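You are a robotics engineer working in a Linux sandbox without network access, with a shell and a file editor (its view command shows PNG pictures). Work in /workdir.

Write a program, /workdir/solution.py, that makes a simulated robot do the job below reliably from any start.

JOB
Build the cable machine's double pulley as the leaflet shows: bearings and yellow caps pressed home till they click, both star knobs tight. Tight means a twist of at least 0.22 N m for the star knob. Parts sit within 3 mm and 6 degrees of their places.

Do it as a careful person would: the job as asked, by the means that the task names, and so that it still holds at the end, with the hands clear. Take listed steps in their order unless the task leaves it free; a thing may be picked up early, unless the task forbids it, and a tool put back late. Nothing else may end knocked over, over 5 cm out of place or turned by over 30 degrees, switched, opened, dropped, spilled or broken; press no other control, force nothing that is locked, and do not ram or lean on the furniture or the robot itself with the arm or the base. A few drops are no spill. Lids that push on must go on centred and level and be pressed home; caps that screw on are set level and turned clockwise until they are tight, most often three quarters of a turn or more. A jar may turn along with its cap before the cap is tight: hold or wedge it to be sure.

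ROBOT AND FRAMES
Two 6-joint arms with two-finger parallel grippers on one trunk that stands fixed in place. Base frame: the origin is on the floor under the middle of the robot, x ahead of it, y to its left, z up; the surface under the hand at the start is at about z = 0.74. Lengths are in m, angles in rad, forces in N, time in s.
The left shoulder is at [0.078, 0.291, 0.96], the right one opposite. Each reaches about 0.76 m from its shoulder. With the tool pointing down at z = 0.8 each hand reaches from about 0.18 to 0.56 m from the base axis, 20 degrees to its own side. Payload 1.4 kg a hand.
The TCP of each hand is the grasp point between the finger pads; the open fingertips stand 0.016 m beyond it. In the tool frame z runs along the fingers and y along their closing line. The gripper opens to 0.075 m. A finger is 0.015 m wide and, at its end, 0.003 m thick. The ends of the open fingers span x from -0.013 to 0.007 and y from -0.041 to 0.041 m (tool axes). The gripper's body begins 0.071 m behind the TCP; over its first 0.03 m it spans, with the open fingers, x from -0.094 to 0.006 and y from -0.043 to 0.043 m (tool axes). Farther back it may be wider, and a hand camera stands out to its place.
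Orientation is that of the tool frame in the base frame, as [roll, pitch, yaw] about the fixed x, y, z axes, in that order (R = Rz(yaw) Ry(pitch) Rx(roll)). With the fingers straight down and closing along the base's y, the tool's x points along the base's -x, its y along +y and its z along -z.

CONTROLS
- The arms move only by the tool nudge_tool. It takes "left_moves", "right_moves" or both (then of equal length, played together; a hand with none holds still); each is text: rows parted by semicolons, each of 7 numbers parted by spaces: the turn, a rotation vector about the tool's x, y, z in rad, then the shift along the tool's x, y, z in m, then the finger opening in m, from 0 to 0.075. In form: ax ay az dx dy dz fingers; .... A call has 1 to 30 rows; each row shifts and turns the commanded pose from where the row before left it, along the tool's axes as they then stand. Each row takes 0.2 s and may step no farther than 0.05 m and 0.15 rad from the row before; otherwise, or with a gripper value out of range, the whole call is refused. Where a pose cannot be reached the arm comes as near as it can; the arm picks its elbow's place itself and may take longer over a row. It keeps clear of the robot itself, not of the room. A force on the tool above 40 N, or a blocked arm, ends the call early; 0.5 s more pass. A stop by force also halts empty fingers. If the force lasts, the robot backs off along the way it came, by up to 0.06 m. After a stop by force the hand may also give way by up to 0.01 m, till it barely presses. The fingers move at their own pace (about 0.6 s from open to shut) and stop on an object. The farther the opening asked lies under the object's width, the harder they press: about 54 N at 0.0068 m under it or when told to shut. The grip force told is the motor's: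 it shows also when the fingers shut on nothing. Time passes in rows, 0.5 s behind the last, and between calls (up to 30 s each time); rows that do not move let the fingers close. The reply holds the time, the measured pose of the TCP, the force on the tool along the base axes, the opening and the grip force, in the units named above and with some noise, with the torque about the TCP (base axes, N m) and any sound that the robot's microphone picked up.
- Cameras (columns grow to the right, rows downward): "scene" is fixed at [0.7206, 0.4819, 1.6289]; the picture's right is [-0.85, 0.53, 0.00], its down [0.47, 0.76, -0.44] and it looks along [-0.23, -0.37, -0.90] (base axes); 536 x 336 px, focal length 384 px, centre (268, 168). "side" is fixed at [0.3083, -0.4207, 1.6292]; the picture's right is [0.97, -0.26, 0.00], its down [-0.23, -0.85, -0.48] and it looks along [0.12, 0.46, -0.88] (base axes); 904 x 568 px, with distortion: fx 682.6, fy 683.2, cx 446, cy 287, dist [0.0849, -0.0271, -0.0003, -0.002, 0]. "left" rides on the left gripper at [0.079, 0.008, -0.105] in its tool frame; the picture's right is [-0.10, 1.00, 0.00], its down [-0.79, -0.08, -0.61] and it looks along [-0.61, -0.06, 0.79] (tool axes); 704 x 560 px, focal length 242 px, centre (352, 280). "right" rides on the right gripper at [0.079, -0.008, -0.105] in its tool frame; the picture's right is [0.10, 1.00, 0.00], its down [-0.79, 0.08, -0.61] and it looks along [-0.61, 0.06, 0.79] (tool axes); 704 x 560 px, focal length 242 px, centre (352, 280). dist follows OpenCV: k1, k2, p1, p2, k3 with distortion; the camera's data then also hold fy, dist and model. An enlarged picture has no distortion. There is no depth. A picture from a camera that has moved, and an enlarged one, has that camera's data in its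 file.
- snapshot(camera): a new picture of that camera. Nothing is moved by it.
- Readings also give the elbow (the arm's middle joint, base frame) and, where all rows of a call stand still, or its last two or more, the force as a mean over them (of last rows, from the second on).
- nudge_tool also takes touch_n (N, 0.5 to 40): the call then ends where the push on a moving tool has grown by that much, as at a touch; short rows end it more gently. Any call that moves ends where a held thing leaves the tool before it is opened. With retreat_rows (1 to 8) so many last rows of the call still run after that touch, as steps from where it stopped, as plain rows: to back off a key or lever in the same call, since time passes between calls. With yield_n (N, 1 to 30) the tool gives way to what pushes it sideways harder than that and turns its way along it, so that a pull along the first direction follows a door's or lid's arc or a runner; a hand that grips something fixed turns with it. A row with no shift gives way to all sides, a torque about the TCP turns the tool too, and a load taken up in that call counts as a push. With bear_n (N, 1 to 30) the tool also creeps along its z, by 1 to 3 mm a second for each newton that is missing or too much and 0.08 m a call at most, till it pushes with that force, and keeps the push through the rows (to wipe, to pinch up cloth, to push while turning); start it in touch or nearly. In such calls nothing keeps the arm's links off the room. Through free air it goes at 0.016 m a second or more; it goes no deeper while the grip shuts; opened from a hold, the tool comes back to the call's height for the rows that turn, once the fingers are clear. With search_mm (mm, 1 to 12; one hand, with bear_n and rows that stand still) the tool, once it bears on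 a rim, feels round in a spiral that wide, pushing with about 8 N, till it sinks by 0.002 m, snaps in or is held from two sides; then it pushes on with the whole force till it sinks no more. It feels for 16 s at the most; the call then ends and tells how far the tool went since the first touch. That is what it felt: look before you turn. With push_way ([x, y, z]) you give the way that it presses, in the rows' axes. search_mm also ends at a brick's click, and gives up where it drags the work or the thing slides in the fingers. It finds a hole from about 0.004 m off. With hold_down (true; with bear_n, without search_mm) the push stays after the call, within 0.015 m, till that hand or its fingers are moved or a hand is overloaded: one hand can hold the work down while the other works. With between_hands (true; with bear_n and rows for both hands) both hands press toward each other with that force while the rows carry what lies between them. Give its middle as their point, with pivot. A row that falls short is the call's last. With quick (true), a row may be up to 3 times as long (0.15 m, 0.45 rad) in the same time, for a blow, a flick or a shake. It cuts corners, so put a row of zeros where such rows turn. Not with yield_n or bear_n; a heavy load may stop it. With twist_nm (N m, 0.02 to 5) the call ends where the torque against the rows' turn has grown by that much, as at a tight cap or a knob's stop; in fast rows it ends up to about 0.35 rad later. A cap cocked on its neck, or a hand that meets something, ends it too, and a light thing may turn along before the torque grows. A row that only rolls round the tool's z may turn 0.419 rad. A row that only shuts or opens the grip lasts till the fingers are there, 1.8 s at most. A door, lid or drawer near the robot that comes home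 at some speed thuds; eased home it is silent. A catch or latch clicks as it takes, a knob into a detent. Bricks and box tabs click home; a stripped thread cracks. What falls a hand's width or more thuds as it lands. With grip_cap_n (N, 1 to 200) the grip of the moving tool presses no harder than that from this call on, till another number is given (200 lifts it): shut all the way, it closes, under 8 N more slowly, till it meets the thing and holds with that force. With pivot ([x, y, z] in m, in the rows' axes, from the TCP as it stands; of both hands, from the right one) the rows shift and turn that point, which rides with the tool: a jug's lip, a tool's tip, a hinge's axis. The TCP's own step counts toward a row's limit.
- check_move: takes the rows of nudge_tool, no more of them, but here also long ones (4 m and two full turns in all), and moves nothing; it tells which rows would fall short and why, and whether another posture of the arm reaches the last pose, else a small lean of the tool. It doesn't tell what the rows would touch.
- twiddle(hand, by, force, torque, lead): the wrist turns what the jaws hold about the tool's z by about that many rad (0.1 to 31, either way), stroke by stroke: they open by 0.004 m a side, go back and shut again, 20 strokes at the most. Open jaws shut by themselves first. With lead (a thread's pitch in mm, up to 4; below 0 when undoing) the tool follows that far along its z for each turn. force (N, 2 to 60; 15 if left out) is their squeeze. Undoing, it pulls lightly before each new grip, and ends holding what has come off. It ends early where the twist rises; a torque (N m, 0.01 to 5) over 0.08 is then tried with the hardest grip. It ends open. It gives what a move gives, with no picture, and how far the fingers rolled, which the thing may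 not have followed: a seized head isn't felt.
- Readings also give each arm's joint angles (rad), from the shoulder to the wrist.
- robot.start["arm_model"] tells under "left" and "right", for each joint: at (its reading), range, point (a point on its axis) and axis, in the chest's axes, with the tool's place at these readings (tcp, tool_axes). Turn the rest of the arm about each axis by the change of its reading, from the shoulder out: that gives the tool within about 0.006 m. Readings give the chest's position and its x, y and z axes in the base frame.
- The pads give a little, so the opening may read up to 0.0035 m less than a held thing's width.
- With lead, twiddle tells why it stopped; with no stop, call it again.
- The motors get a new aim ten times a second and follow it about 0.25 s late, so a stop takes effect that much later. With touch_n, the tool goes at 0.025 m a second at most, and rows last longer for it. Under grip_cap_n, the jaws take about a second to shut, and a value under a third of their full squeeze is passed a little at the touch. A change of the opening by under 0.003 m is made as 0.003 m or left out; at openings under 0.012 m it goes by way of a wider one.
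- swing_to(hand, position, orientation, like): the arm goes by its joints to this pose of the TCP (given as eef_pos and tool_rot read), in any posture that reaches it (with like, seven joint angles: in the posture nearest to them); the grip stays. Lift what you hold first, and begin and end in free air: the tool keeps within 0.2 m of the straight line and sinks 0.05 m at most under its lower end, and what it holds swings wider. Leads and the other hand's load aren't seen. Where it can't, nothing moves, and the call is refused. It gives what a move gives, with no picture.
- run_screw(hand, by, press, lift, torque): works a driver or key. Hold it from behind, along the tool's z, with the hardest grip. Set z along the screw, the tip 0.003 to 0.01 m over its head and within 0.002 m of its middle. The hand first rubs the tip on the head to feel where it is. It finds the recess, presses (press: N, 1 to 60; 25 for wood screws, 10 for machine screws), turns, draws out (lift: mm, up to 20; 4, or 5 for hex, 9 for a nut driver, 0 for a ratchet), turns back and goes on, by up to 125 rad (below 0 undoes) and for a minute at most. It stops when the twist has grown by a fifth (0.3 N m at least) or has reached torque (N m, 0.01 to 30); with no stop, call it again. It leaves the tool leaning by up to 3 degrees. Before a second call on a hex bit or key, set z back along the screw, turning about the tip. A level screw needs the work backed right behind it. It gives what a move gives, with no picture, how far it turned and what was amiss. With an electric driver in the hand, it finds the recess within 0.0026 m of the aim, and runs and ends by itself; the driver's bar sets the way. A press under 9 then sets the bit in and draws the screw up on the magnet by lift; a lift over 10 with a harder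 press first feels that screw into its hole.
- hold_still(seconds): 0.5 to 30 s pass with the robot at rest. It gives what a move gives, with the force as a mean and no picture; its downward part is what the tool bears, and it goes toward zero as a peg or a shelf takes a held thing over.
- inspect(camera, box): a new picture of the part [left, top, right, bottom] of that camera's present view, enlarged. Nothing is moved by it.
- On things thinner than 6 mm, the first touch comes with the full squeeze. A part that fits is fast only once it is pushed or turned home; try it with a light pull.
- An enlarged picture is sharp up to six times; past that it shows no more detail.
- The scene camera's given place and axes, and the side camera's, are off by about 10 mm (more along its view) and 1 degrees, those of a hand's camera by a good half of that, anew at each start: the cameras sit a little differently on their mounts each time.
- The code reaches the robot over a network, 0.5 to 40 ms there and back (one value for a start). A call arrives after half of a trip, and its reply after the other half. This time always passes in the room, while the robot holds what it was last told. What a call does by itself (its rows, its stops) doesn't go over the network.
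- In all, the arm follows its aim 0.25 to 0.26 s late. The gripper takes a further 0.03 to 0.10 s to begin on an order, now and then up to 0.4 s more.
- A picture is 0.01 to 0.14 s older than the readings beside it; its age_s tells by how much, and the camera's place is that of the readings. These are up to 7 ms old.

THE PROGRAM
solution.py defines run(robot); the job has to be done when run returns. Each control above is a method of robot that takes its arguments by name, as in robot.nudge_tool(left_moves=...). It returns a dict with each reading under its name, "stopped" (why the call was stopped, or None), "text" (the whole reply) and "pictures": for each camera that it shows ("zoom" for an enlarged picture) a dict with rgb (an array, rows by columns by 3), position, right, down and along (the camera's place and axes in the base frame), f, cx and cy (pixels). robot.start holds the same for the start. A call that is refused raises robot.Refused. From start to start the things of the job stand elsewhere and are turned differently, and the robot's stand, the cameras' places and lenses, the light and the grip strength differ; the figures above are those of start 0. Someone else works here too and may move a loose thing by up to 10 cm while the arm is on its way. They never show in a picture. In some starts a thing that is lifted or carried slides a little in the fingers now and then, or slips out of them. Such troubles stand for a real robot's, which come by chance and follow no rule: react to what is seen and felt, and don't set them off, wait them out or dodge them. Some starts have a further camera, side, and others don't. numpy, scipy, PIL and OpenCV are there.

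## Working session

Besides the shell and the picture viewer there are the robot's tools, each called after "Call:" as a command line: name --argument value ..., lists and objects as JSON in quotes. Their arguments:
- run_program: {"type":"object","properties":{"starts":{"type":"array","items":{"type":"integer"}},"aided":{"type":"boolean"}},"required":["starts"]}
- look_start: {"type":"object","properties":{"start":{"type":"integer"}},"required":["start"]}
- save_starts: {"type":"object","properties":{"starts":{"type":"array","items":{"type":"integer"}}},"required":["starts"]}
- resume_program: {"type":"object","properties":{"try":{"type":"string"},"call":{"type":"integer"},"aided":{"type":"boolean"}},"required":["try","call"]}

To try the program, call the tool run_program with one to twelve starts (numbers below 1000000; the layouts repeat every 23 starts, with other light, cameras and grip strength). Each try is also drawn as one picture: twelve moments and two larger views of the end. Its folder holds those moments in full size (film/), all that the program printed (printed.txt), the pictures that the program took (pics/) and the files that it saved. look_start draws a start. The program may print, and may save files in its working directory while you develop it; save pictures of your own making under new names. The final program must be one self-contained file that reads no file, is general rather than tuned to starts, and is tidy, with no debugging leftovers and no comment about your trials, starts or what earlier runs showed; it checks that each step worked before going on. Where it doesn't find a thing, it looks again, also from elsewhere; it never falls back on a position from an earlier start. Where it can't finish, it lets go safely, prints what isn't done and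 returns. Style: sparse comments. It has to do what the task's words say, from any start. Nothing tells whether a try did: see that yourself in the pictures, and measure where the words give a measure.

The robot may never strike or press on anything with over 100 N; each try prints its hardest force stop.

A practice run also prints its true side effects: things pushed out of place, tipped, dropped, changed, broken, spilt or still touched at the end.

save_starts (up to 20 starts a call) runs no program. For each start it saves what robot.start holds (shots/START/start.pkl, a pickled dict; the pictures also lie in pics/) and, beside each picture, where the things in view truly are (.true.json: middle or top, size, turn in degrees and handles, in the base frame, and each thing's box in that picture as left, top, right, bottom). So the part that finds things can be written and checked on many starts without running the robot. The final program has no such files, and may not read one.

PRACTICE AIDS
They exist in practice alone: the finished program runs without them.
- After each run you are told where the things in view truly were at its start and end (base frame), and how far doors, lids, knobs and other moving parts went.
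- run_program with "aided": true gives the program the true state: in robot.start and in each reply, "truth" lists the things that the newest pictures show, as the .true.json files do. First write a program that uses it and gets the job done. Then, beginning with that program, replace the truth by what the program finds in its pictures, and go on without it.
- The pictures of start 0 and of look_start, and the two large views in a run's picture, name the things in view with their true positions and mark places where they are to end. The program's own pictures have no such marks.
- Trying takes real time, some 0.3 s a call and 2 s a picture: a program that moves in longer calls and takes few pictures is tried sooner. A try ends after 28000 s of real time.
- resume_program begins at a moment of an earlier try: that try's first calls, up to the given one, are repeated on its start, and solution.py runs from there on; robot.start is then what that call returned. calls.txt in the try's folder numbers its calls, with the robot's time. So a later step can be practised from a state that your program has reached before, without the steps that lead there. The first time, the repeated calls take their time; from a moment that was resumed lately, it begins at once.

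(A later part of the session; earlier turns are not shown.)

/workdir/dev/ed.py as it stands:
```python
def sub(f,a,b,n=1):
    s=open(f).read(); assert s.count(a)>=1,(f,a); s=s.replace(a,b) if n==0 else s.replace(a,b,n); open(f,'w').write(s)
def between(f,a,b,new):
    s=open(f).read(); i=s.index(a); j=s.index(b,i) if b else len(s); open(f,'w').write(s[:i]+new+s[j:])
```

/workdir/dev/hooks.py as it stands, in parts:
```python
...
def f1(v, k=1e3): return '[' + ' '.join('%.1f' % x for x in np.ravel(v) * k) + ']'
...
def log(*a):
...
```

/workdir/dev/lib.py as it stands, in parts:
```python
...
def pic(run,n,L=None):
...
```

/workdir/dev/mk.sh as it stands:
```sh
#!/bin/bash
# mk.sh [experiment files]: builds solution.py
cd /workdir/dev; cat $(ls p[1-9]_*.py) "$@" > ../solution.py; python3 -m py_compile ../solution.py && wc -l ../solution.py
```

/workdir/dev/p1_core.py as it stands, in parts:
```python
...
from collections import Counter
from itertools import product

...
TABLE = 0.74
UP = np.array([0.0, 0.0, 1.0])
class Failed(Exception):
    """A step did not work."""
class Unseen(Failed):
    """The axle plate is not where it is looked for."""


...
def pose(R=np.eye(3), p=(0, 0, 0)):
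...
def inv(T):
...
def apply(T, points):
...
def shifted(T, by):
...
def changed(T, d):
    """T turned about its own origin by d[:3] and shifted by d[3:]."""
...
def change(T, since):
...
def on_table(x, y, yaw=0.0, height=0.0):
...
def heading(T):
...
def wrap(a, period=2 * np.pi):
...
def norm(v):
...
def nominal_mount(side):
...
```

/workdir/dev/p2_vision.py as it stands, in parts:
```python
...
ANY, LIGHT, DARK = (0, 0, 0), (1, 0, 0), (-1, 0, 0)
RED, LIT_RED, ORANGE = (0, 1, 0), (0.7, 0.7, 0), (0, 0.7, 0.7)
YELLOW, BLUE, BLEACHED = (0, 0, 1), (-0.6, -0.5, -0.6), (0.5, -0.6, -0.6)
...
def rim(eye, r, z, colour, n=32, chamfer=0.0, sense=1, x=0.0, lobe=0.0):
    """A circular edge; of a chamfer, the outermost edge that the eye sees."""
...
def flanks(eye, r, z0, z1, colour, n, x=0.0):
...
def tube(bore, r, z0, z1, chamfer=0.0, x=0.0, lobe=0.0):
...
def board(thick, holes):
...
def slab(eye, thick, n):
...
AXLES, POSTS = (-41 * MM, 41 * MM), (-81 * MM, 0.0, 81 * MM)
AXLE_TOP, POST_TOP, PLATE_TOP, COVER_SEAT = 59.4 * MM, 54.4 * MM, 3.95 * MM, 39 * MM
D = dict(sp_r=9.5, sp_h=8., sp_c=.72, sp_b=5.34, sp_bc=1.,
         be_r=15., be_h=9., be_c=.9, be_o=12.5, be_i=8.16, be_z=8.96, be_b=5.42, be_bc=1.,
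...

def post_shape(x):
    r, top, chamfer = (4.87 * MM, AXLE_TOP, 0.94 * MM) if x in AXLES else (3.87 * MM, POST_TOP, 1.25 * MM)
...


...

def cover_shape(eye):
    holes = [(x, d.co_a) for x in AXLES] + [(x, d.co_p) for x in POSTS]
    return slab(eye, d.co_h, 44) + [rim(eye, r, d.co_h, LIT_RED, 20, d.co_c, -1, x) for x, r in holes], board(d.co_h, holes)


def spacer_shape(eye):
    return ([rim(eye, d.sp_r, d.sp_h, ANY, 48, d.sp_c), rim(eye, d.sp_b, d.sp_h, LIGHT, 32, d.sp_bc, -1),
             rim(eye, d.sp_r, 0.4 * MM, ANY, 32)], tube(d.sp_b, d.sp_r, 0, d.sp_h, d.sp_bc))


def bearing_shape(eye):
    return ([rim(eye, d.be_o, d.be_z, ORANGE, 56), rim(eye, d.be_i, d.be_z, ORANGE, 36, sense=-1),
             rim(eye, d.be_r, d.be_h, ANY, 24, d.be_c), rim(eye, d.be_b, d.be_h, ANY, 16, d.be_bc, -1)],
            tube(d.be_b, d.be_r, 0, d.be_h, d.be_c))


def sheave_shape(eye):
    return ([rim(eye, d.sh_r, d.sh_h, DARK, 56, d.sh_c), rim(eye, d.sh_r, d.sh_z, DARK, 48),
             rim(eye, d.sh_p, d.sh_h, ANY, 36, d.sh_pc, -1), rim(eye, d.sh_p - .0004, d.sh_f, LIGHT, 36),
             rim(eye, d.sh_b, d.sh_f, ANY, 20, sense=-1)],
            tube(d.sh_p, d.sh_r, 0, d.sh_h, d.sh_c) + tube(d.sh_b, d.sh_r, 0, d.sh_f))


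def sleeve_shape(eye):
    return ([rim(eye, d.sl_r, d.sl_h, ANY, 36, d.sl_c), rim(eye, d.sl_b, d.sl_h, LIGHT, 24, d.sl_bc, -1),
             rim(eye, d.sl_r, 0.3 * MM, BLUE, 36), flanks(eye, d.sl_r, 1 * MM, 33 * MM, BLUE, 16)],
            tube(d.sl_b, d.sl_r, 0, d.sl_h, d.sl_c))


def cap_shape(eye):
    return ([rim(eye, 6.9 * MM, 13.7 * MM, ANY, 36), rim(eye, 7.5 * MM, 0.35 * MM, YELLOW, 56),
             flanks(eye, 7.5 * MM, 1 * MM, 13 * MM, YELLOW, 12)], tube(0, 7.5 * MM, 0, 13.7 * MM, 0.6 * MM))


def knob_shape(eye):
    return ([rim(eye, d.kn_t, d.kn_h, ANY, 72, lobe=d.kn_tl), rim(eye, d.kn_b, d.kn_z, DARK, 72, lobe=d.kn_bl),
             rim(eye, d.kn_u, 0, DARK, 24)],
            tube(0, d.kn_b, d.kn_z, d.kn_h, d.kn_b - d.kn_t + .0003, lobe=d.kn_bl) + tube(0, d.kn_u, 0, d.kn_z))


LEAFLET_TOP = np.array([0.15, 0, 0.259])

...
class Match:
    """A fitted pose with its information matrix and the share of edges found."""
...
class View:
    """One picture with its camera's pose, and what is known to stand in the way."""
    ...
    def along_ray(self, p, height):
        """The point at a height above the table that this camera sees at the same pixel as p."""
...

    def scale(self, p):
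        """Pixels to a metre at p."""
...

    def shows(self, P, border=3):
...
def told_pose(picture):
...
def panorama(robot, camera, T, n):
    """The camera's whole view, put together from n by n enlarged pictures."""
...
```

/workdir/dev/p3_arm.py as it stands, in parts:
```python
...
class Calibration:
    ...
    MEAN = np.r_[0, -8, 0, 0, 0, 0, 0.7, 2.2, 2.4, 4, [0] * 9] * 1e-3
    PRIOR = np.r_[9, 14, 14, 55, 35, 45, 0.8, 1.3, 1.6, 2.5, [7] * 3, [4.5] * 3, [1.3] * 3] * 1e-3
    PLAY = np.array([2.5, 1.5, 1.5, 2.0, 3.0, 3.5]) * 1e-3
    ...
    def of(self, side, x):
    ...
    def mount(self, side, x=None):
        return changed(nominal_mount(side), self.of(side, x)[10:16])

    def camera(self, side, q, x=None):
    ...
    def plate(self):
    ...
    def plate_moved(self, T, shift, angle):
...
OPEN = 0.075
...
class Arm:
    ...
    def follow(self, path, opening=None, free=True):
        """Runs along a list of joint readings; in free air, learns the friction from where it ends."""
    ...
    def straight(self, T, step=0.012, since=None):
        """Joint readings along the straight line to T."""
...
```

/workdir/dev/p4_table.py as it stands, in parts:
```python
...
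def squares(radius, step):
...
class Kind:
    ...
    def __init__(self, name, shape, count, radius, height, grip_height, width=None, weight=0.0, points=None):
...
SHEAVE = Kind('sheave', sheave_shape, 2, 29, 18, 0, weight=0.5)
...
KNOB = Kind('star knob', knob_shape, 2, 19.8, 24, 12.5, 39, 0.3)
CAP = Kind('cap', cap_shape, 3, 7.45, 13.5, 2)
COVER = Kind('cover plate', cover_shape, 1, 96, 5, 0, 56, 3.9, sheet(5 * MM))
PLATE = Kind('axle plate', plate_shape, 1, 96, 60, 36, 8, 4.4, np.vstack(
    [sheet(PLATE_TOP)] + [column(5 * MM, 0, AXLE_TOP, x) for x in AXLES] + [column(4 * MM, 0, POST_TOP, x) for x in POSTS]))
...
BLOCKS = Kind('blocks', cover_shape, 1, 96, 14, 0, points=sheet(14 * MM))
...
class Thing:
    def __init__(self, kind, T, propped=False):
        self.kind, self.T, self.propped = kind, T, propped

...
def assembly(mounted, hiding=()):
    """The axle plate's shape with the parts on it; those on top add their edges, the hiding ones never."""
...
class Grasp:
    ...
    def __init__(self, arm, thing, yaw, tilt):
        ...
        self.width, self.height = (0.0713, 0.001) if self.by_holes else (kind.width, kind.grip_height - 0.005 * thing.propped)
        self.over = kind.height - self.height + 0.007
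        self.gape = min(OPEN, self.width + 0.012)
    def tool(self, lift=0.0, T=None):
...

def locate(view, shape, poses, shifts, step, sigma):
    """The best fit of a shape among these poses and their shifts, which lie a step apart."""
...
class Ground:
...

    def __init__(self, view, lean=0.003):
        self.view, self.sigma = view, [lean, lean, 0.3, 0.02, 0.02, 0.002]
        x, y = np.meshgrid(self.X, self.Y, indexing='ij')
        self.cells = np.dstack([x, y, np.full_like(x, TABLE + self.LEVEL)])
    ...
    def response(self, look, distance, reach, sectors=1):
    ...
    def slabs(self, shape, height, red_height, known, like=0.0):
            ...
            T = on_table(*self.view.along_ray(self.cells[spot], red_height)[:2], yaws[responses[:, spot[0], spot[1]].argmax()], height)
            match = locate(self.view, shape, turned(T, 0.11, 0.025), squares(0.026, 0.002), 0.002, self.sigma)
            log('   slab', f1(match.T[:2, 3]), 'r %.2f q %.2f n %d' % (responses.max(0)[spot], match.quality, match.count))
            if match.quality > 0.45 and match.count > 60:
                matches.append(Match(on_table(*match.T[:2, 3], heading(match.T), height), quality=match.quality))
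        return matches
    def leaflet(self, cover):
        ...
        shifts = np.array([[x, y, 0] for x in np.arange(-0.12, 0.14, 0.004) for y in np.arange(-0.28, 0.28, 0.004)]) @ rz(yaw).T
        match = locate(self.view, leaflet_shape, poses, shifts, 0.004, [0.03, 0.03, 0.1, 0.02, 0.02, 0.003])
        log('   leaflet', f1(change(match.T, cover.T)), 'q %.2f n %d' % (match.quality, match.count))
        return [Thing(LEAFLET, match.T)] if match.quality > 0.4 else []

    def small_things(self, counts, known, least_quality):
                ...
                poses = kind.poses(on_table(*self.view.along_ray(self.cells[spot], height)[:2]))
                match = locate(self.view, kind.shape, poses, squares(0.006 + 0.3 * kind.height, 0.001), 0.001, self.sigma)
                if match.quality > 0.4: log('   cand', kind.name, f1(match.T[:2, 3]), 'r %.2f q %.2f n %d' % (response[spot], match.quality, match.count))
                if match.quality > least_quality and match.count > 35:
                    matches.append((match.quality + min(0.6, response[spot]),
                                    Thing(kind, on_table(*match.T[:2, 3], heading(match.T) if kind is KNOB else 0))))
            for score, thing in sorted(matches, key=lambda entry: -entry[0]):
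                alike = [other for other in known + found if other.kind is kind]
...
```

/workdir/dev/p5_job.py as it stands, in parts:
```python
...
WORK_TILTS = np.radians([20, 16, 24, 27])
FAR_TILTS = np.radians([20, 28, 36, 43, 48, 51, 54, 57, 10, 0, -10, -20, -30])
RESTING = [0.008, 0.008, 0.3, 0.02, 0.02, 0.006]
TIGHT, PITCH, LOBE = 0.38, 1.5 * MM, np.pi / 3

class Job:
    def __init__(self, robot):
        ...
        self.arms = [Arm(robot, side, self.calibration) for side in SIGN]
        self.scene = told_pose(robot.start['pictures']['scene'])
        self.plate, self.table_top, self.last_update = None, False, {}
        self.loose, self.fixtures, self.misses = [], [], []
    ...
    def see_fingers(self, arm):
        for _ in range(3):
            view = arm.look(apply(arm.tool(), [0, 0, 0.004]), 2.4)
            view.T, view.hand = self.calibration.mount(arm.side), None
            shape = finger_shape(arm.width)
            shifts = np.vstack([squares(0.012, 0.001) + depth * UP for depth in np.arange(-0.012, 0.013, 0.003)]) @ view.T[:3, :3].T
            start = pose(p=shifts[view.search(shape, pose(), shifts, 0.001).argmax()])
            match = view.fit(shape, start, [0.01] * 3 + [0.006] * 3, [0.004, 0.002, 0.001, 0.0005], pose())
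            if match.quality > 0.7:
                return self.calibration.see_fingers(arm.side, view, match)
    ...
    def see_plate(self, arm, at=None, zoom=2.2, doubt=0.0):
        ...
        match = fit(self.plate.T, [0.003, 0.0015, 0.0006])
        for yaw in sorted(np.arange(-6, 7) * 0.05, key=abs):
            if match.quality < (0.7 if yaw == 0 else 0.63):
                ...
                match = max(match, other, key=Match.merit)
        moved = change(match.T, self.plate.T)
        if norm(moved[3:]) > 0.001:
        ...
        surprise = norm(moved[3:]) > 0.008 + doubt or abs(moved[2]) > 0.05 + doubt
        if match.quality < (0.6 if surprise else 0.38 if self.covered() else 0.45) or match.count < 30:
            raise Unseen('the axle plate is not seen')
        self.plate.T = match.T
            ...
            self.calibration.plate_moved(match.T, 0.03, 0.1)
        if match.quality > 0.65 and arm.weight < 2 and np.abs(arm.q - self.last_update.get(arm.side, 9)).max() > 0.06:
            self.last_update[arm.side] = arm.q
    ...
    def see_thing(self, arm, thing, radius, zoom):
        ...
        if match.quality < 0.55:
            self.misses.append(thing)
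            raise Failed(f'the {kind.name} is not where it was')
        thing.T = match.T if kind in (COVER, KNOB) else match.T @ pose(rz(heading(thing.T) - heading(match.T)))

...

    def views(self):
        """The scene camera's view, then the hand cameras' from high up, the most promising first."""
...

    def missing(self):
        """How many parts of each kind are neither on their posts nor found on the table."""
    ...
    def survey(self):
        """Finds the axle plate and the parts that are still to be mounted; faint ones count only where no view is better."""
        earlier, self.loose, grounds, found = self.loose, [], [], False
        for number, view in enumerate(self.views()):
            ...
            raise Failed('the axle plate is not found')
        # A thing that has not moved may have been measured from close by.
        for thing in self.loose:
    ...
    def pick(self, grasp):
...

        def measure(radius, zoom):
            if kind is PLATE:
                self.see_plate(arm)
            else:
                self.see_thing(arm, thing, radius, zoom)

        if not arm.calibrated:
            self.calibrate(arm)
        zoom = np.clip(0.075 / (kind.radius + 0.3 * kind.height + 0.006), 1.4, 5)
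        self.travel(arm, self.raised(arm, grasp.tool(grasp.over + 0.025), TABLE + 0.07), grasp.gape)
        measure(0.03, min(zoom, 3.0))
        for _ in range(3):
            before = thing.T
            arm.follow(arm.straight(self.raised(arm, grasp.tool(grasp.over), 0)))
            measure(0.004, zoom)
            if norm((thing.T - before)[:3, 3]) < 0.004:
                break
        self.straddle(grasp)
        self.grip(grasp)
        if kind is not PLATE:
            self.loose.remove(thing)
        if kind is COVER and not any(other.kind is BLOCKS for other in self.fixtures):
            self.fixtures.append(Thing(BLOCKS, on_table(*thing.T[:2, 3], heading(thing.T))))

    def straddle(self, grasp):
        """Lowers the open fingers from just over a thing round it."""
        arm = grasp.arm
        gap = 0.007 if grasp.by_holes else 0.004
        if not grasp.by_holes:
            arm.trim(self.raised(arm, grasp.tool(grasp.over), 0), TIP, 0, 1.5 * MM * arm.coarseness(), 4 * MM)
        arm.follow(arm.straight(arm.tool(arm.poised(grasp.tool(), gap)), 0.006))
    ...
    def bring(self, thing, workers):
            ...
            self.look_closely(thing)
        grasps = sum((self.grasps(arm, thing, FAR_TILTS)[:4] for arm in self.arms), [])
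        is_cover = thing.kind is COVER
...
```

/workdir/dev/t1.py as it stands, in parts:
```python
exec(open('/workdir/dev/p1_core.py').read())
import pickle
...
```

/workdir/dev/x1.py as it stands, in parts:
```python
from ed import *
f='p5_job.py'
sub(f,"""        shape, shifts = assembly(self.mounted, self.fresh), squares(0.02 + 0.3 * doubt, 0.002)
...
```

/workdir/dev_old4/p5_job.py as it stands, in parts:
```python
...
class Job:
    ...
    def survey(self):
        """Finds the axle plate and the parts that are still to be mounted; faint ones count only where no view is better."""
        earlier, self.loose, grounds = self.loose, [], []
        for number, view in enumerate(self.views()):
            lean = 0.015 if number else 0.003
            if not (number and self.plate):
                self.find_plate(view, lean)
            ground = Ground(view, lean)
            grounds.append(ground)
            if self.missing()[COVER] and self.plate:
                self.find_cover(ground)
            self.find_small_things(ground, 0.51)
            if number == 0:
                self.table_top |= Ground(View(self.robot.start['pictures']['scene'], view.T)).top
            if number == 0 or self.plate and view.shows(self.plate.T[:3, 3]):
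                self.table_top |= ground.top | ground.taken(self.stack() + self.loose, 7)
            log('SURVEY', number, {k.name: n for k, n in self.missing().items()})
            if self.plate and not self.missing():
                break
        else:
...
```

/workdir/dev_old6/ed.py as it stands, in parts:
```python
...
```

View /workdir/pics/m.png

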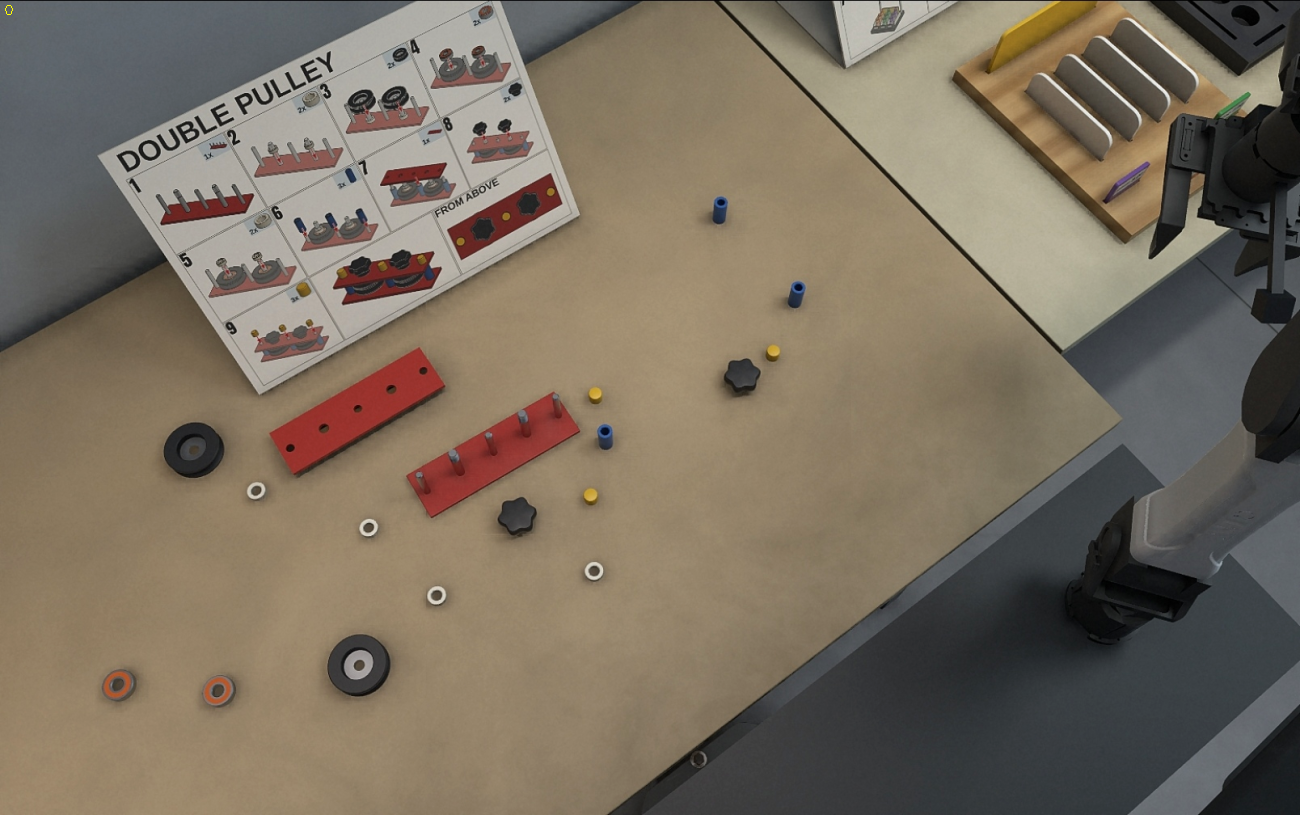

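```bash
cd /workdir/dev; cat > fix26.py <<'E'
from ed import *
sub('p1_core.py','"""The axle plate is not where it is looked for."""','"""A thing is not where it is looked for."""')
sub('p3_arm.py',"[7] * 3, [4.5] * 3, [1.3] * 3]","[7] * 3, 3.8, 3.8, 7, [1.3] * 3]")
sub('p3_arm.py',"return changed(nominal_mount(side), self.of(side, x)[10:16])","return nominal_mount(side) @ changed(pose(), self.of(side, x)[10:16])")
f='p2_vision.py'
sub(f,'''    def scale(self, p):''','''    def level(self, T, height=0.0):
        """T slid along its line of sight till it lies flat at a height above the table."""
        return on_table(*self.along_ray(T[:3, 3], height)[:2], heading(T), height)

    def scale(self, p):''')
f='p4_table.py'
sub(f,'''        self.over = kind.height''','''        if kind is SHEAVE and tilt > 0.7:
            self.height = 0.005
        self.over = kind.height''')
sub(f,'''    def __init__(self, view, lean=0.003):
        self.view, self.sigma = view, [lean, lean, 0.3, 0.02, 0.02, 0.002]
''','''    def __init__(self, view):
        self.view = view
''')
sub(f,'''squares(0.026, 0.002), 0.002, self.sigma)''','''squares(0.026, 0.002), 0.002, [0.02, 0.02, 0.3, 0.03, 0.03, 0.02])''')
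sub(f,'''matches.append(Match(on_table(*match.T[:2, 3], heading(match.T), height), quality=match.quality))''','''matches.append(match)''')
sub(f,'''[0.03, 0.03, 0.1, 0.02, 0.02, 0.003])''','''[0.03, 0.03, 0.1, 0.02, 0.02, 0.008])''')
sub(f,'''if match.quality > 0.4 else []''','''if match.quality > 0.7 else []''')
sub(f,'''0.001), 0.001, self.sigma)''','''0.001), 0.001, RESTING)''')
sub(f,'''                    matches.append((match.quality + min(0.6, response[spot]),
                                    Thing(kind, on_table(*match.T[:2, 3], heading(match.T) if kind is KNOB else 0))))
''','''                    T = self.view.level(match.T if kind is KNOB else pose(p=match.T[:3, 3]))
                    matches.append((match.quality + min(0.6, response[spot]), Thing(kind, T)))
''')
sub(f,'''def locate(view''','''# How far a part that rests on the table may seem to be turned and shifted.
RESTING = [0.008, 0.008, 0.3, 0.02, 0.02, 0.006]


def locate(view''')
f='p5_job.py'
sub(f,'''FAR_TILTS = np.radians([20, 28, 36, 43, 48, 51, 54, 57, 10, 0, -10, -20, -30])
RESTING = [0.008, 0.008, 0.3, 0.02, 0.02, 0.006]
''','''FAR_TILTS = np.radians([20, 28, 36, 41, 44, 46, 47.5, 49, 51, 54, 57, 10, 0, -10, -20, -30])
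LEANS = [np.zeros(6)] + [0.08 * np.r_[np.cos(a), np.sin(a), 0, 0, 0, 0] for a in np.arange(6) * np.pi / 3]
''')
sub(f,"[0, 0, 0.004]), 2.4)","[0, 0, 0.004]), 2.2)")
between(f,"            shifts = np.vstack([squares(0.012, 0.001) + depth","            if match.quality > 0.7:",'''            shifts = np.vstack([squares(0.021, 0.0015) + depth * UP for depth in np.arange(-0.03, 0.031, 0.003)]) @ view.T[:3, :3].T
            start = pose(p=shifts[view.search(shape, pose(), shifts, 0.0015).argmax()])
            match = view.fit(shape, start, [0.01] * 3 + [0.006] * 3, [0.004, 0.002, 0.001, 0.0005])
''')
between(f,"        for yaw in sorted(np.arange(-6, 7)","        moved = change(match.T, self.plate.T)",'''        leans = LEANS if doubt > 0.03 else LEANS[:1]
        for guess in leans + [np.r_[0, 0, 0.05 * k * way, 0, 0, 0] for k in range(1, 7) for way in (-1, 1)]:
            if match.quality < (0.63 if guess[2] else 0.7):
                T = changed(on_table(*self.plate.T[:2, 3], heading(self.plate.T)), guess)
                T = shifted(T, shifts[view.search(shape, T, shifts, step).argmax()])
                others = [fit(changed(T, lean), [0.008, 0.005, 0.003, 0.0015, 0.0006]) for lean in leans]
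                match = max(match, *others, key=Match.merit)
''')
sub(f,'''        if match.quality < (0.6 if surprise else 0.38 if self.covered() else 0.45) or match.count < 30:
''','''        sure = match.quality > (0.65 if arm.calibrated else 0.57)
        credible = arm.calibrated and match.quality > (0.6 if surprise else 0.38 if self.covered() else 0.45)
        if not (sure or credible) or match.count < 30:
''')
sub(f,"if match.quality > 0.65 and arm.weight < 2 and","if sure and arm.weight < 2 and")
sub(f,'''            self.misses.append(thing)
            raise Failed(f'the {kind.name} is not where it was')
''','''            if not thing.confirmed:
                self.misses.append(thing)
            raise Unseen(f'the {kind.name} is not where it was')
        thing.confirmed = True
''')
sub('p4_table.py',"self.kind, self.T, self.propped = kind, T, propped","self.kind, self.T, self.propped, self.confirmed = kind, T, propped, False")
between(f,"    def views(self):","    def missing(self):",'''    def hand_views(self):
        """The hand cameras' views from high up, the most promising first."""
        middle = np.mean([thing.T[:3, 3] for thing in self.stack()[:1] + self.loose] or [[0.5, 0, TABLE]], axis=0)
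        lookouts = [(arm, self.lookout(arm, azimuth)) for arm in self.arms for azimuth in (-0.6, 0.1, 0.8, 1.5)]
        lookouts.sort(key=lambda lookout: norm(apply(lookout[1], [-0.15, 0, 0.2]) - middle))
        for arm, T in lookouts[:5]:
            if self.plate and not arm.calibrated:
                with suppress(Unseen):
                    self.calibrate(arm)
            self.travel(arm, T, OPEN)
            view = panorama(self.robot, arm.side, self.calibration.camera(arm.side, arm.q), 2)
            view.hand = arm.tool(), arm.width
            yield view

    def find_plate(self, view):
        """Looks closely at each place where the axle plate may be; gives the match that has proved right."""
        known = self.plate
        matches = Ground(view).slabs(assembly(self.mounted, self.fresh), 0, COVER_SEAT if self.covered() else PLATE_TOP,
                                     self.fixtures, heading(known.T) if known else 0)
        matches.sort(key=lambda match: (norm(match.T[:3, 3] - known.T[:3, 3]) if known else 0) - match.quality)
        for match in matches + ([Match(known.T)] if known else []):
            self.plate = Thing(PLATE, view.level(match.T))
            self.calibration.plate_moved(self.plate.T, 0.03, 0.1)
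            with suppress(Unseen):
                self.calibrate(self.nearest_arm(self.plate))
                return match
        self.plate = known
        return None

    def grounds(self):
        """Finds the axle plate, then yields views of the table; the scene camera's comes last unless the plate has set it right."""
        for arm in self.arms:
            self.park(arm)
        scene = panorama(self.robot, 'scene', self.scene, 3)
        match = self.find_plate(scene)
        if not match and not any(self.find_plate(view) for view in self.hand_views()):
            raise Failed('the axle plate is not found')
        if match and match.quality > 0.55 and not self.scene_checked:
            self.scene = scene.T = self.calibration.plate() @ inv(match.T) @ scene.T
            log('scene', f1(change(self.calibration.plate(), match.T)))
            self.scene_checked = True
            self.table_top |= Ground(View(self.robot.start['pictures']['scene'], self.scene)).top
        if self.scene_checked:
            yield Ground(scene)
        yield from map(Ground, self.hand_views())
        if not self.scene_checked:
            yield Ground(scene)

    def find_cover(self, ground):
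        """Finds the cover, which lies on its blocks or, away from them, on the table."""
        matches = ground.slabs(cover_shape, BLOCKS.height, BLOCKS.height + COVER.height, self.stack())
        if matches:
            T = ground.view.level(max(matches, key=lambda match: match.quality).T, BLOCKS.height)
            propped = all(norm((thing.T - T)[:2, 3]) < 0.045 for thing in self.fixtures if thing.kind is BLOCKS)
            self.loose.append(Thing(COVER, T if propped else ground.view.level(T), propped))
            self.fixtures = self.fixtures or ground.leaflet(self.loose[-1])

''')
between(f,"        earlier, self.loose, grounds, found","        # A thing that has not moved",'''        earlier, self.loose, grounds = self.loose, [], []
        for ground in self.grounds():
            grounds.append(ground)
            if self.missing()[COVER]:
                self.find_cover(ground)
            self.find_small_things(ground, 0.51)
            if ground.view.shows(self.plate.T[:3, 3]):
                self.table_top |= ground.top | ground.taken(self.stack() + self.loose, 7)
            log('SURVEY', len(grounds) - 1, {k.name: n for k, n in self.missing().items()})
            if not self.missing():
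                break
        else:
            for ground in grounds:
                self.find_small_things(ground, 0.42)
            log('SURVEY faint', {k.name: n for k, n in self.missing().items()})
            self.misses = []
''')
sub(f,"self.scene = told_pose(robot.start['pictures']['scene'])","self.scene, self.scene_checked = told_pose(robot.start['pictures']['scene']), False")
sub('p1_core.py',"from itertools import product","from contextlib import suppress\nfrom itertools import product")
between(f,"        def measure(radius, zoom):","        self.straddle(grasp)\n        self.grip(grasp)\n        if kind is not PLATE",'''        def measure(radius, zoom):
            if kind is PLATE:
                self.see_plate(arm)
            else:
                self.see_thing(arm, thing, radius, zoom)

        def well_above():
            return self.raised(arm, grasp.tool(grasp.over + 0.025), TABLE + 0.07)

        def approach():
            arm.follow(arm.straight(self.raised(arm, grasp.tool(grasp.over), 0)))

        if not arm.calibrated:
            self.calibrate(arm)
        zoom = np.clip(0.075 / (kind.radius + 0.3 * kind.height + 0.006), 1.4, 5)
        self.travel(arm, well_above(), grasp.gape)
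        measure(0.03, min(zoom, 3.0))
        for _ in range(3):
            before = thing.T
            approach()
            try:
                measure(0.004, zoom)
            except Unseen:
                # Another part may hide it from the low camera.
                arm.follow(arm.straight(well_above()))
                measure(0.004, zoom)
                approach()
            if norm((thing.T - before)[:3, 3]) < 0.004:
                break
''')
sub(f,"FAR_TILTS)[:4] for arm","FAR_TILTS)[:6] for arm")
E
python3 fix26.py; ./mk.sh hooks.py e6.py; ls t*.py st*.py | tr '\n' ' '; grep -l small_things *.py
```

```text
2095 ../solution.py
st1.py st10.py st2.py st3.py st4.py st5.py st6.py st7.py st8.py st9.py t1.py t10.py t11.py t12.py t13.py t14.py t15.py t16.py t17.py t18.py t19.py t2.py t20.py t21.py t22.py t23.py t24.py t25.py t3.py t4.py t5.py t6.py t7.py t8.py t9.py fix26.py
p4_table.py
p5_job.py
t3.py
```

```bash
cd /workdir/dev; python3 - <<'E'
from ed import *
sub('p5_job.py',"self.plate, self.table_top, self.last_update = None, False, {}","self.plate, self.last_update = None, {}\n        self.table_top = np.zeros((len(Ground.X), len(Ground.Y)), bool)")
E
cat > t26.py <<'E'
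from st9 import *
seen=set();part=int(sys.argv[1]);only=[int(a) for a in sys.argv[2:]]
if only: VERB[0]=1
def true_plate(l):
    for f in glob.glob(f'/workdir/shots/{l}/pics/*.true.json'):
        for t in json.load(open(f))['things']:
            if t['name']=='axle plate': return on_table(*t['centre'][:2],np.radians(t['yaw']))
for r in sorted(glob.glob('/workdir/runs/019_start*')+glob.glob('/workdir/runs/0[2-9]*_start*'))[::-1]:
    s=int(r.split('start')[1])
    if s in seen or (s not in only if only else s%2!=part): continue
    seen.add(s);run=r.split('/')[-1];T=truth(s%23);L=pickle.load(open(r+'/log.pkl','rb'))
    v,p=pic(run,0,L);v.T=v.T.copy();P=true_plate(s%23)
    ms=Ground(v).slabs(assembly([]),0,PLATE_TOP,[]);good=[m for m in ms if norm(v.level(m.T)[:3,3]-P[:3,3])<.07]
    line='%3d plate %s false %s'%(s,[round(float(m.quality),2) for m in good],[round(float(m.quality),2) for m in ms if m not in good])
    if good:
        m=max(good,key=lambda m:m.quality);P=on_table(*P[:2,3],heading(m.T)+wrap(heading(P)-heading(m.T),np.pi));v.T=P@inv(m.T)@v.T
        job=Job.__new__(Job);job.plate=Thing(PLATE,P);job.loose,job.fixtures,job.misses,job.mounted,job.fresh=[],[],[],[],[]
        g=Ground(v);job.find_cover(g);job.find_small_things(g,.51);miss={k.name:n for k,n in job.missing().items()};job.find_small_things(g,.42)
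        e=[(min([norm(c[:2]-t.T[:2,3]) for n,c in T if t.kind.name.split()[0] in n] or [0]),t) for t in job.loose if t.kind is not CAP]
        line+=' leaflet %d max %.0f wrong %s missing %s faint %s'%(len(job.fixtures),max(x for x,_ in e if x<.03)*1e3,[t.kind.name for x,t in e if x>.03],miss,{k.name:n for k,n in job.missing().items()})
    print(line,flush=True)
E
(OMP_NUM_THREADS=1 python3 t26.py 0 > /tmp/a.txt 2>&1 &  OMP_NUM_THREADS=1 python3 t26.py 1 > /tmp/b.txt 2>&1; wait); sort -n /tmp/a.txt /tmp/b.txt | sed "s/'//g"
```

```text
  0 plate [0.9] false [] leaflet 1 max 12 wrong [] missing {star knob: 1, cap: 2} faint {}
  1 plate [0.8] false [] leaflet 1 max 4 wrong [] missing {} faint {}
  2 plate [0.81] false [] leaflet 1 max 6 wrong [] missing {} faint {}
  3 plate [0.88] false [0.47] leaflet 1 max 4 wrong [] missing {} faint {}
  4 plate [0.9] false [] leaflet 1 max 3 wrong [] missing {} faint {}
  5 plate [0.87] false [] leaflet 1 max 5 wrong [] missing {} faint {}
  6 plate [0.87] false [] leaflet 1 max 3 wrong [] missing {} faint {}
  7 plate [0.86] false [] leaflet 1 max 3 wrong [] missing {} faint {}
  8 plate [0.86] false [] leaflet 1 max 8 wrong [] missing {cap: 1} faint {}
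  9 plate [0.83] false [] leaflet 1 max 3 wrong [] missing {} faint {}
 10 plate [0.8] false [] leaflet 1 max 3 wrong [] missing {} faint {}
 11 plate [] false []
 12 plate [0.85] false [0.46] leaflet 0 max 6 wrong [] missing {} faint {}
 13 plate [0.86] false [0.45] leaflet 1 max 5 wrong [] missing {} faint {}
 14 plate [] false []
 15 plate [0.82] false [] leaflet 1 max 5 wrong [] missing {} faint {}
 16 plate [0.85] false [] leaflet 1 max 3 wrong [] missing {} faint {}
 17 plate [0.86] false [0.52] leaflet 1 max 2 wrong [] missing {} faint {}
 18 plate [0.82] false [] leaflet 1 max 25 wrong [] missing {sheave: 1, sleeve: 2, star knob: 1, cap: 1} faint {sleeve: 1, star knob: 1}
 19 plate [0.84] false [0.54] leaflet 1 max 2 wrong [] missing {} faint {}
 20 plate [0.88] false [] leaflet 1 max 7 wrong [] missing {} faint {}
 21 plate [0.87] false [] leaflet 1 max 6 wrong [] missing {} faint {}
 22 plate [0.8] false [] leaflet 1 max 5 wrong [] missing {} faint {}
 24 plate [0.82] false [] leaflet 1 max 7 wrong [] missing {} faint {}
 25 plate [0.77] false [0.46] leaflet 1 max 6 wrong [] missing {} faint {}
 26 plate [0.8] false [0.58] leaflet 1 max 3 wrong [] missing {} faint {}
 27 plate [0.79] false [] leaflet 1 max 2 wrong [] missing {} faint {}
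 30 plate [0.8] false [] leaflet 1 max 5 wrong [] missing {} faint {}
 31 plate [] false []
 32 plate [0.86] false [] leaflet 1 max 3 wrong [] missing {} faint {}
 33 plate [0.57] false [] leaflet 0 max 15 wrong [star knob] missing {bearing: 1, sleeve: 3, cover plate: 1, star knob: 2, cap: 2} faint {bearing: 1, sleeve: 3, cover plate: 1, star knob: 1, cap: 2}
 35 plate [0.79] false [] leaflet 1 max 4 wrong [] missing {} faint {}
 36 plate [0.9] false [] leaflet 1 max 7 wrong [] missing {} faint {}
 37 plate [0.84] false [] leaflet 1 max 5 wrong [] missing {} faint {}
 40 plate [0.83] false [] leaflet 1 max 3 wrong [] missing {} faint {}
 41 plate [0.85] false [] leaflet 1 max 16 wrong [] missing {star knob: 1, cap: 1} faint {}
 42 plate [] false []
 44 plate [0.82] false [] leaflet 1 max 13 wrong [] missing {star knob: 2, cap: 1} faint {star knob: 1}
 45 plate [0.82] false [] leaflet 1 max 5 wrong [] missing {} faint {}
 50 plate [0.77] false [0.55] leaflet 1 max 4 wrong [] missing {} faint {}
 53 plate [0.8] false [] leaflet 1 max 4 wrong [] missing {} faint {}
 54 plate [] false []
 56 plate [0.83] false [0.46] leaflet 1 max 3 wrong [] missing {} faint {}
 60 plate [0.85] false [] leaflet 1 max 3 wrong [] missing {sleeve: 1, cap: 1} faint {sleeve: 1}
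 67 plate [0.89] false [] leaflet 1 max 4 wrong [] missing {} faint {}
```

```bash
cd /workdir/dev; python3 t26.py 0 14 42 44 18 | grep -v "cand \(spacer\|bearing\|cap\)"; python3 mont.py m 2 800 ../runs/022_start14/v000.jpg ../runs/023_start42/v000.jpg ../runs/023_start44/v000.jpg ../runs/022_start18/v000.jpg
```

```text
   slab [601.2 75.9] r 0.65 q 0.20 n 91
   slab [501.2 70.8] r 0.50 q 0.82 n 368
   slab [775.3 -98.7] r 0.36 q 0.29 n 127
   slab [548.0 127.6] r 0.28 q 0.16 n 71
   slab [599.1 98.9] r 0.67 q 0.66 n 176
   slab [755.9 -83.1] r 0.34 q 0.31 n 81
   slab [553.4 153.2] r 0.28 q 0.26 n 68
   slab [558.2 20.6] r 0.27 q 0.17 n 45
   leaflet [5.4 -6.7 1585.4 123.6 -28.8 -15.4] q 0.81 n 97
   cand sheave [473.8 346.2] r 0.78 q 0.76 n 118
   cand sheave [467.2 249.8] r 0.78 q 0.79 n 123
   cand sleeve [682.2 26.6] r 1.00 q 0.97 n 110
   cand sleeve [427.6 -198.9] r 0.92 q 0.81 n 91
   cand sleeve [361.4 -5.6] r 0.83 q 0.94 n 105
   cand sleeve [682.2 26.6] r 0.70 q 0.98 n 111
   cand sleeve [427.6 -197.8] r 0.66 q 0.84 n 94
   cand sleeve [361.4 -5.6] r 0.58 q 0.94 n 105
   cand star knob [493.6 -218.3] r 1.01 q 0.40 n 47
   cand star knob [281.2 -18.6] r 0.72 q 0.51 n 62
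   cand star knob [315.4 -692.9] r 0.37 q 0.41 n 37
   cand star knob [512.8 -688.1] r 0.29 q 0.44 n 31
   cand star knob [493.6 -218.3] r 1.01 q 0.40 n 47
   cand star knob [281.2 -18.6] r 0.72 q 0.51 n 62
   cand star knob [315.4 -692.9] r 0.37 q 0.41 n 37
   cand star knob [512.8 -688.1] r 0.29 q 0.44 n 31
 44 plate [0.82] false [] leaflet 1 max 13 wrong [] missing {'star knob': 2, 'cap': 1} faint {'star knob': 1}
 42 plate [] false []
   slab [673.8 28.7] r 0.72 q 0.28 n 124
   slab [528.9 172.9] r 0.64 q 0.82 n 371
   slab [794.2 -123.4] r 0.29 q 0.18 n 75
   slab [741.2 -39.9] r 0.21 q 0.24 n 104
   slab [666.4 26.0] r 0.66 q 0.67 n 178
   slab [801.4 -99.3] r 0.31 q 0.29 n 77
   slab [730.9 -39.3] r 0.21 q 0.17 n 46
   leaflet [-8.6 9.3 1575.8 83.7 29.8 -10.4] q 1.00 n 120
   cand sheave [554.3 271.8] r 0.79 q 0.82 n 127
   cand sheave [340.3 316.7] r 0.48 q 0.44 n 67
   cand sleeve [555.0 80.0] r 1.03 q 0.69 n 78
   cand sleeve [554.9 80.8] r 0.59 q 0.65 n 73
   cand sleeve [417.8 -143.2] r 0.50 q 0.46 n 52
   cand star knob [492.2 -247.1] r 1.05 q 0.54 n 66
   cand star knob [345.5 336.7] r 0.46 q 0.43 n 50
   cand star knob [515.4 -176.4] r 0.33 q 0.44 n 52
   cand sheave [340.3 316.7] r 0.48 q 0.44 n 67
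   cand sleeve [417.8 -143.2] r 0.50 q 0.46 n 52
 18 plate [0.82] false [] leaflet 1 max 25 wrong [] missing {'sheave': 1, 'sleeve': 2, 'star knob': 1, 'cap': 1} faint {'sleeve': 1, 'star knob': 1}
 14 plate [] false []
```

View /workdir/pics/m.png

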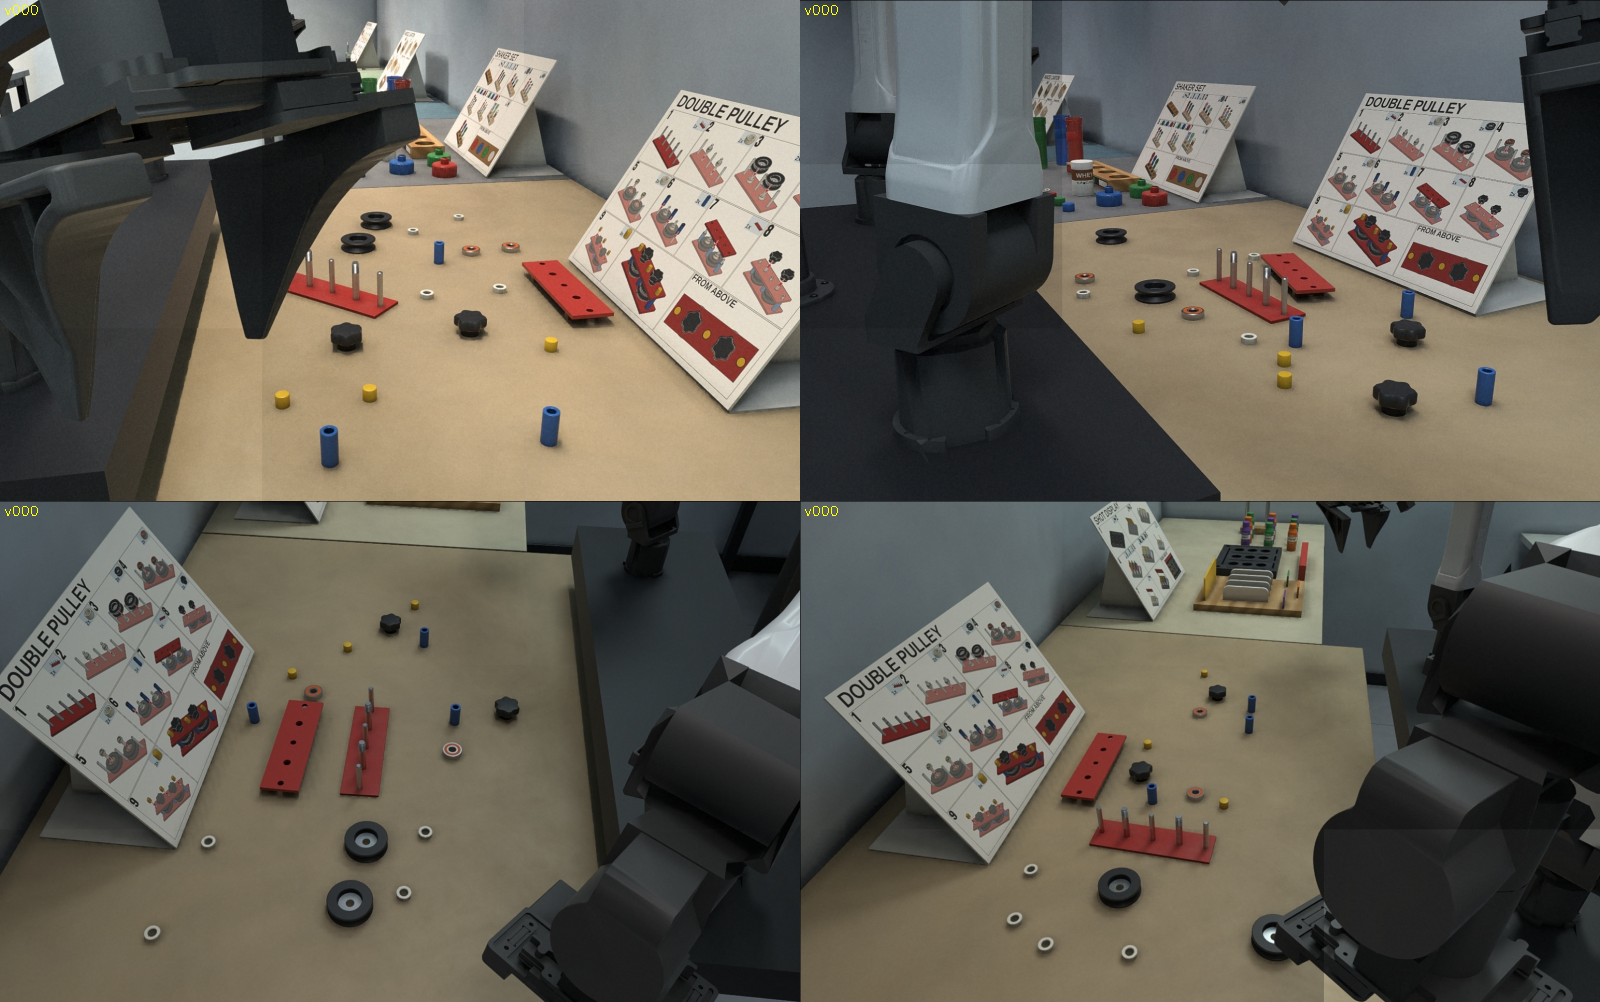

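```bash
cd /workdir/dev; cat > t27.py <<'E'
from lib import *
for s in (3,12,17,19,26,50,33):
    run=sorted(glob.glob(f'/workdir/runs/0[12]*_start{s}'))[-1].split('/')[-1];v,p=pic(run,0)
    print(s,[(round(float(m.quality),2),round(float(v.fit(cover_shape,m.T,[.02,.02,.3,.03,.03,.02],[.003,.001,.0005]).quality),2)) for m in Ground(v).slabs(assembly([]),0,PLATE_TOP,[])])
E
python3 t27.py
```

```text
3 [(0.47, 0.77), (0.88, 0.72)]
12 [(0.46, 0.72), (0.85, 0.78)]
17 [(0.52, 0.69), (0.86, 0.85)]
19 [(0.54, 0.82), (0.84, 0.84)]
26 [(0.58, 0.94), (0.8, 0.74)]
50 [(0.55, 0.66), (0.77, 0.77)]
33 [(0.57, 0.54)]
```

```bash
cd /workdir/dev; cat > fix27.py <<'E'
from ed import *
sub('p4_table.py','''# How far a part that rests on the table may seem to be turned and shifted.
RESTING = [0.008, 0.008, 0.3, 0.02, 0.02, 0.006]
''','''# How far a part on the table may seem turned and shifted to a camera that is well or roughly known.
RESTING = [0.008, 0.008, 0.3, 0.02, 0.02, 0.006]
ROUGH = [0.02, 0.02, 0.3, 0.03, 0.03, 0.02]
''')
sub('p4_table.py','0.002, [0.02, 0.02, 0.3, 0.03, 0.03, 0.02])','0.002, ROUGH)')
sub('p5_job.py','''        matches.sort(key=lambda match: (norm''','''        if not self.covered():
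            matches = [match for match in matches
                       if view.fit(cover_shape, match.T, ROUGH, [0.003, 0.001, 0.0005]).quality < match.quality + 0.08]
        matches.sort(key=lambda match: (norm''')
f='p2_vision.py'
between(f,'D = dict(sp_r','def post_shape','\n\n')
between(f,'def cover_shape','def cap_shape','''def cover_shape(eye):
    holes = [(x, 5.5 * MM) for x in AXLES] + [(x, 4.5 * MM) for x in POSTS]
    return slab(eye, 5 * MM, 44) + [rim(eye, r, 5 * MM, LIT_RED, 20, 0.3 * MM, -1, x) for x, r in holes], board(5 * MM, holes)


def spacer_shape(eye):
    r, bore, top = 9.5 * MM, 5.34 * MM, 8 * MM
    return ([rim(eye, r, top, ANY, 48, 0.72 * MM), rim(eye, bore, top, LIGHT, 32, MM, -1), rim(eye, r, 0.4 * MM, ANY, 32)],
            tube(bore, r, 0, top, MM))


def bearing_shape(eye):
    r, bore, top, seal = 15 * MM, 5.42 * MM, 9 * MM, 8.96 * MM
    return ([rim(eye, 12.5 * MM, seal, ORANGE, 56), rim(eye, 8.16 * MM, seal, ORANGE, 36, sense=-1),
             rim(eye, r, top, ANY, 24, 0.9 * MM), rim(eye, bore, top, ANY, 16, MM, -1)], tube(bore, r, 0, top, 0.9 * MM))


def sheave_shape(eye):
    r, pocket, bore, top, floor = 29 * MM, 15.39 * MM, 5.38 * MM, 18 * MM, 8.87 * MM
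    return ([rim(eye, r, top, DARK, 56, 1.1 * MM), rim(eye, r, 0.86 * MM, DARK, 48),
             rim(eye, pocket, top, ANY, 36, 0.87 * MM, -1), rim(eye, 15 * MM, floor, LIGHT, 36),
             rim(eye, bore, floor, ANY, 20, sense=-1)], tube(pocket, r, 0, top, 1.1 * MM) + tube(bore, r, 0, floor))


def sleeve_shape(eye):
    r, bore, top = 8 * MM, 4.36 * MM, 35 * MM
    return ([rim(eye, r, top, ANY, 36, 0.89 * MM), rim(eye, bore, top, LIGHT, 24, 1.06 * MM, -1),
             rim(eye, r, 0.3 * MM, BLUE, 36), flanks(eye, r, 1 * MM, 33 * MM, BLUE, 16)], tube(bore, r, 0, top, 0.89 * MM))


''')
between(f,'def knob_shape','LEAFLET_TOP =','''def knob_shape(eye):
    r, lobe, hub, under, top = 18.06 * MM, 1.78 * MM, 11.42 * MM, 12.64 * MM, 24 * MM
    return ([rim(eye, 16.8 * MM, top, ANY, 72, lobe=1.61 * MM), rim(eye, r, under, DARK, 72, lobe=lobe), rim(eye, hub, 0, DARK, 24)],
            tube(0, r, under, top, 1.56 * MM, lobe=lobe) + tube(0, hub, 0, under))


''')
E
python3 fix27.py; ./mk.sh hooks.py e6.py; python3 t26.py 0 53 | tail -1; python3 -m pyflakes ../solution.py 2>&1 | head
```

```text
2091 ../solution.py
 53 plate [0.8] false [] leaflet 1 max 4 wrong [] missing {} faint {}
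python3.13: No module named pyflakes
```

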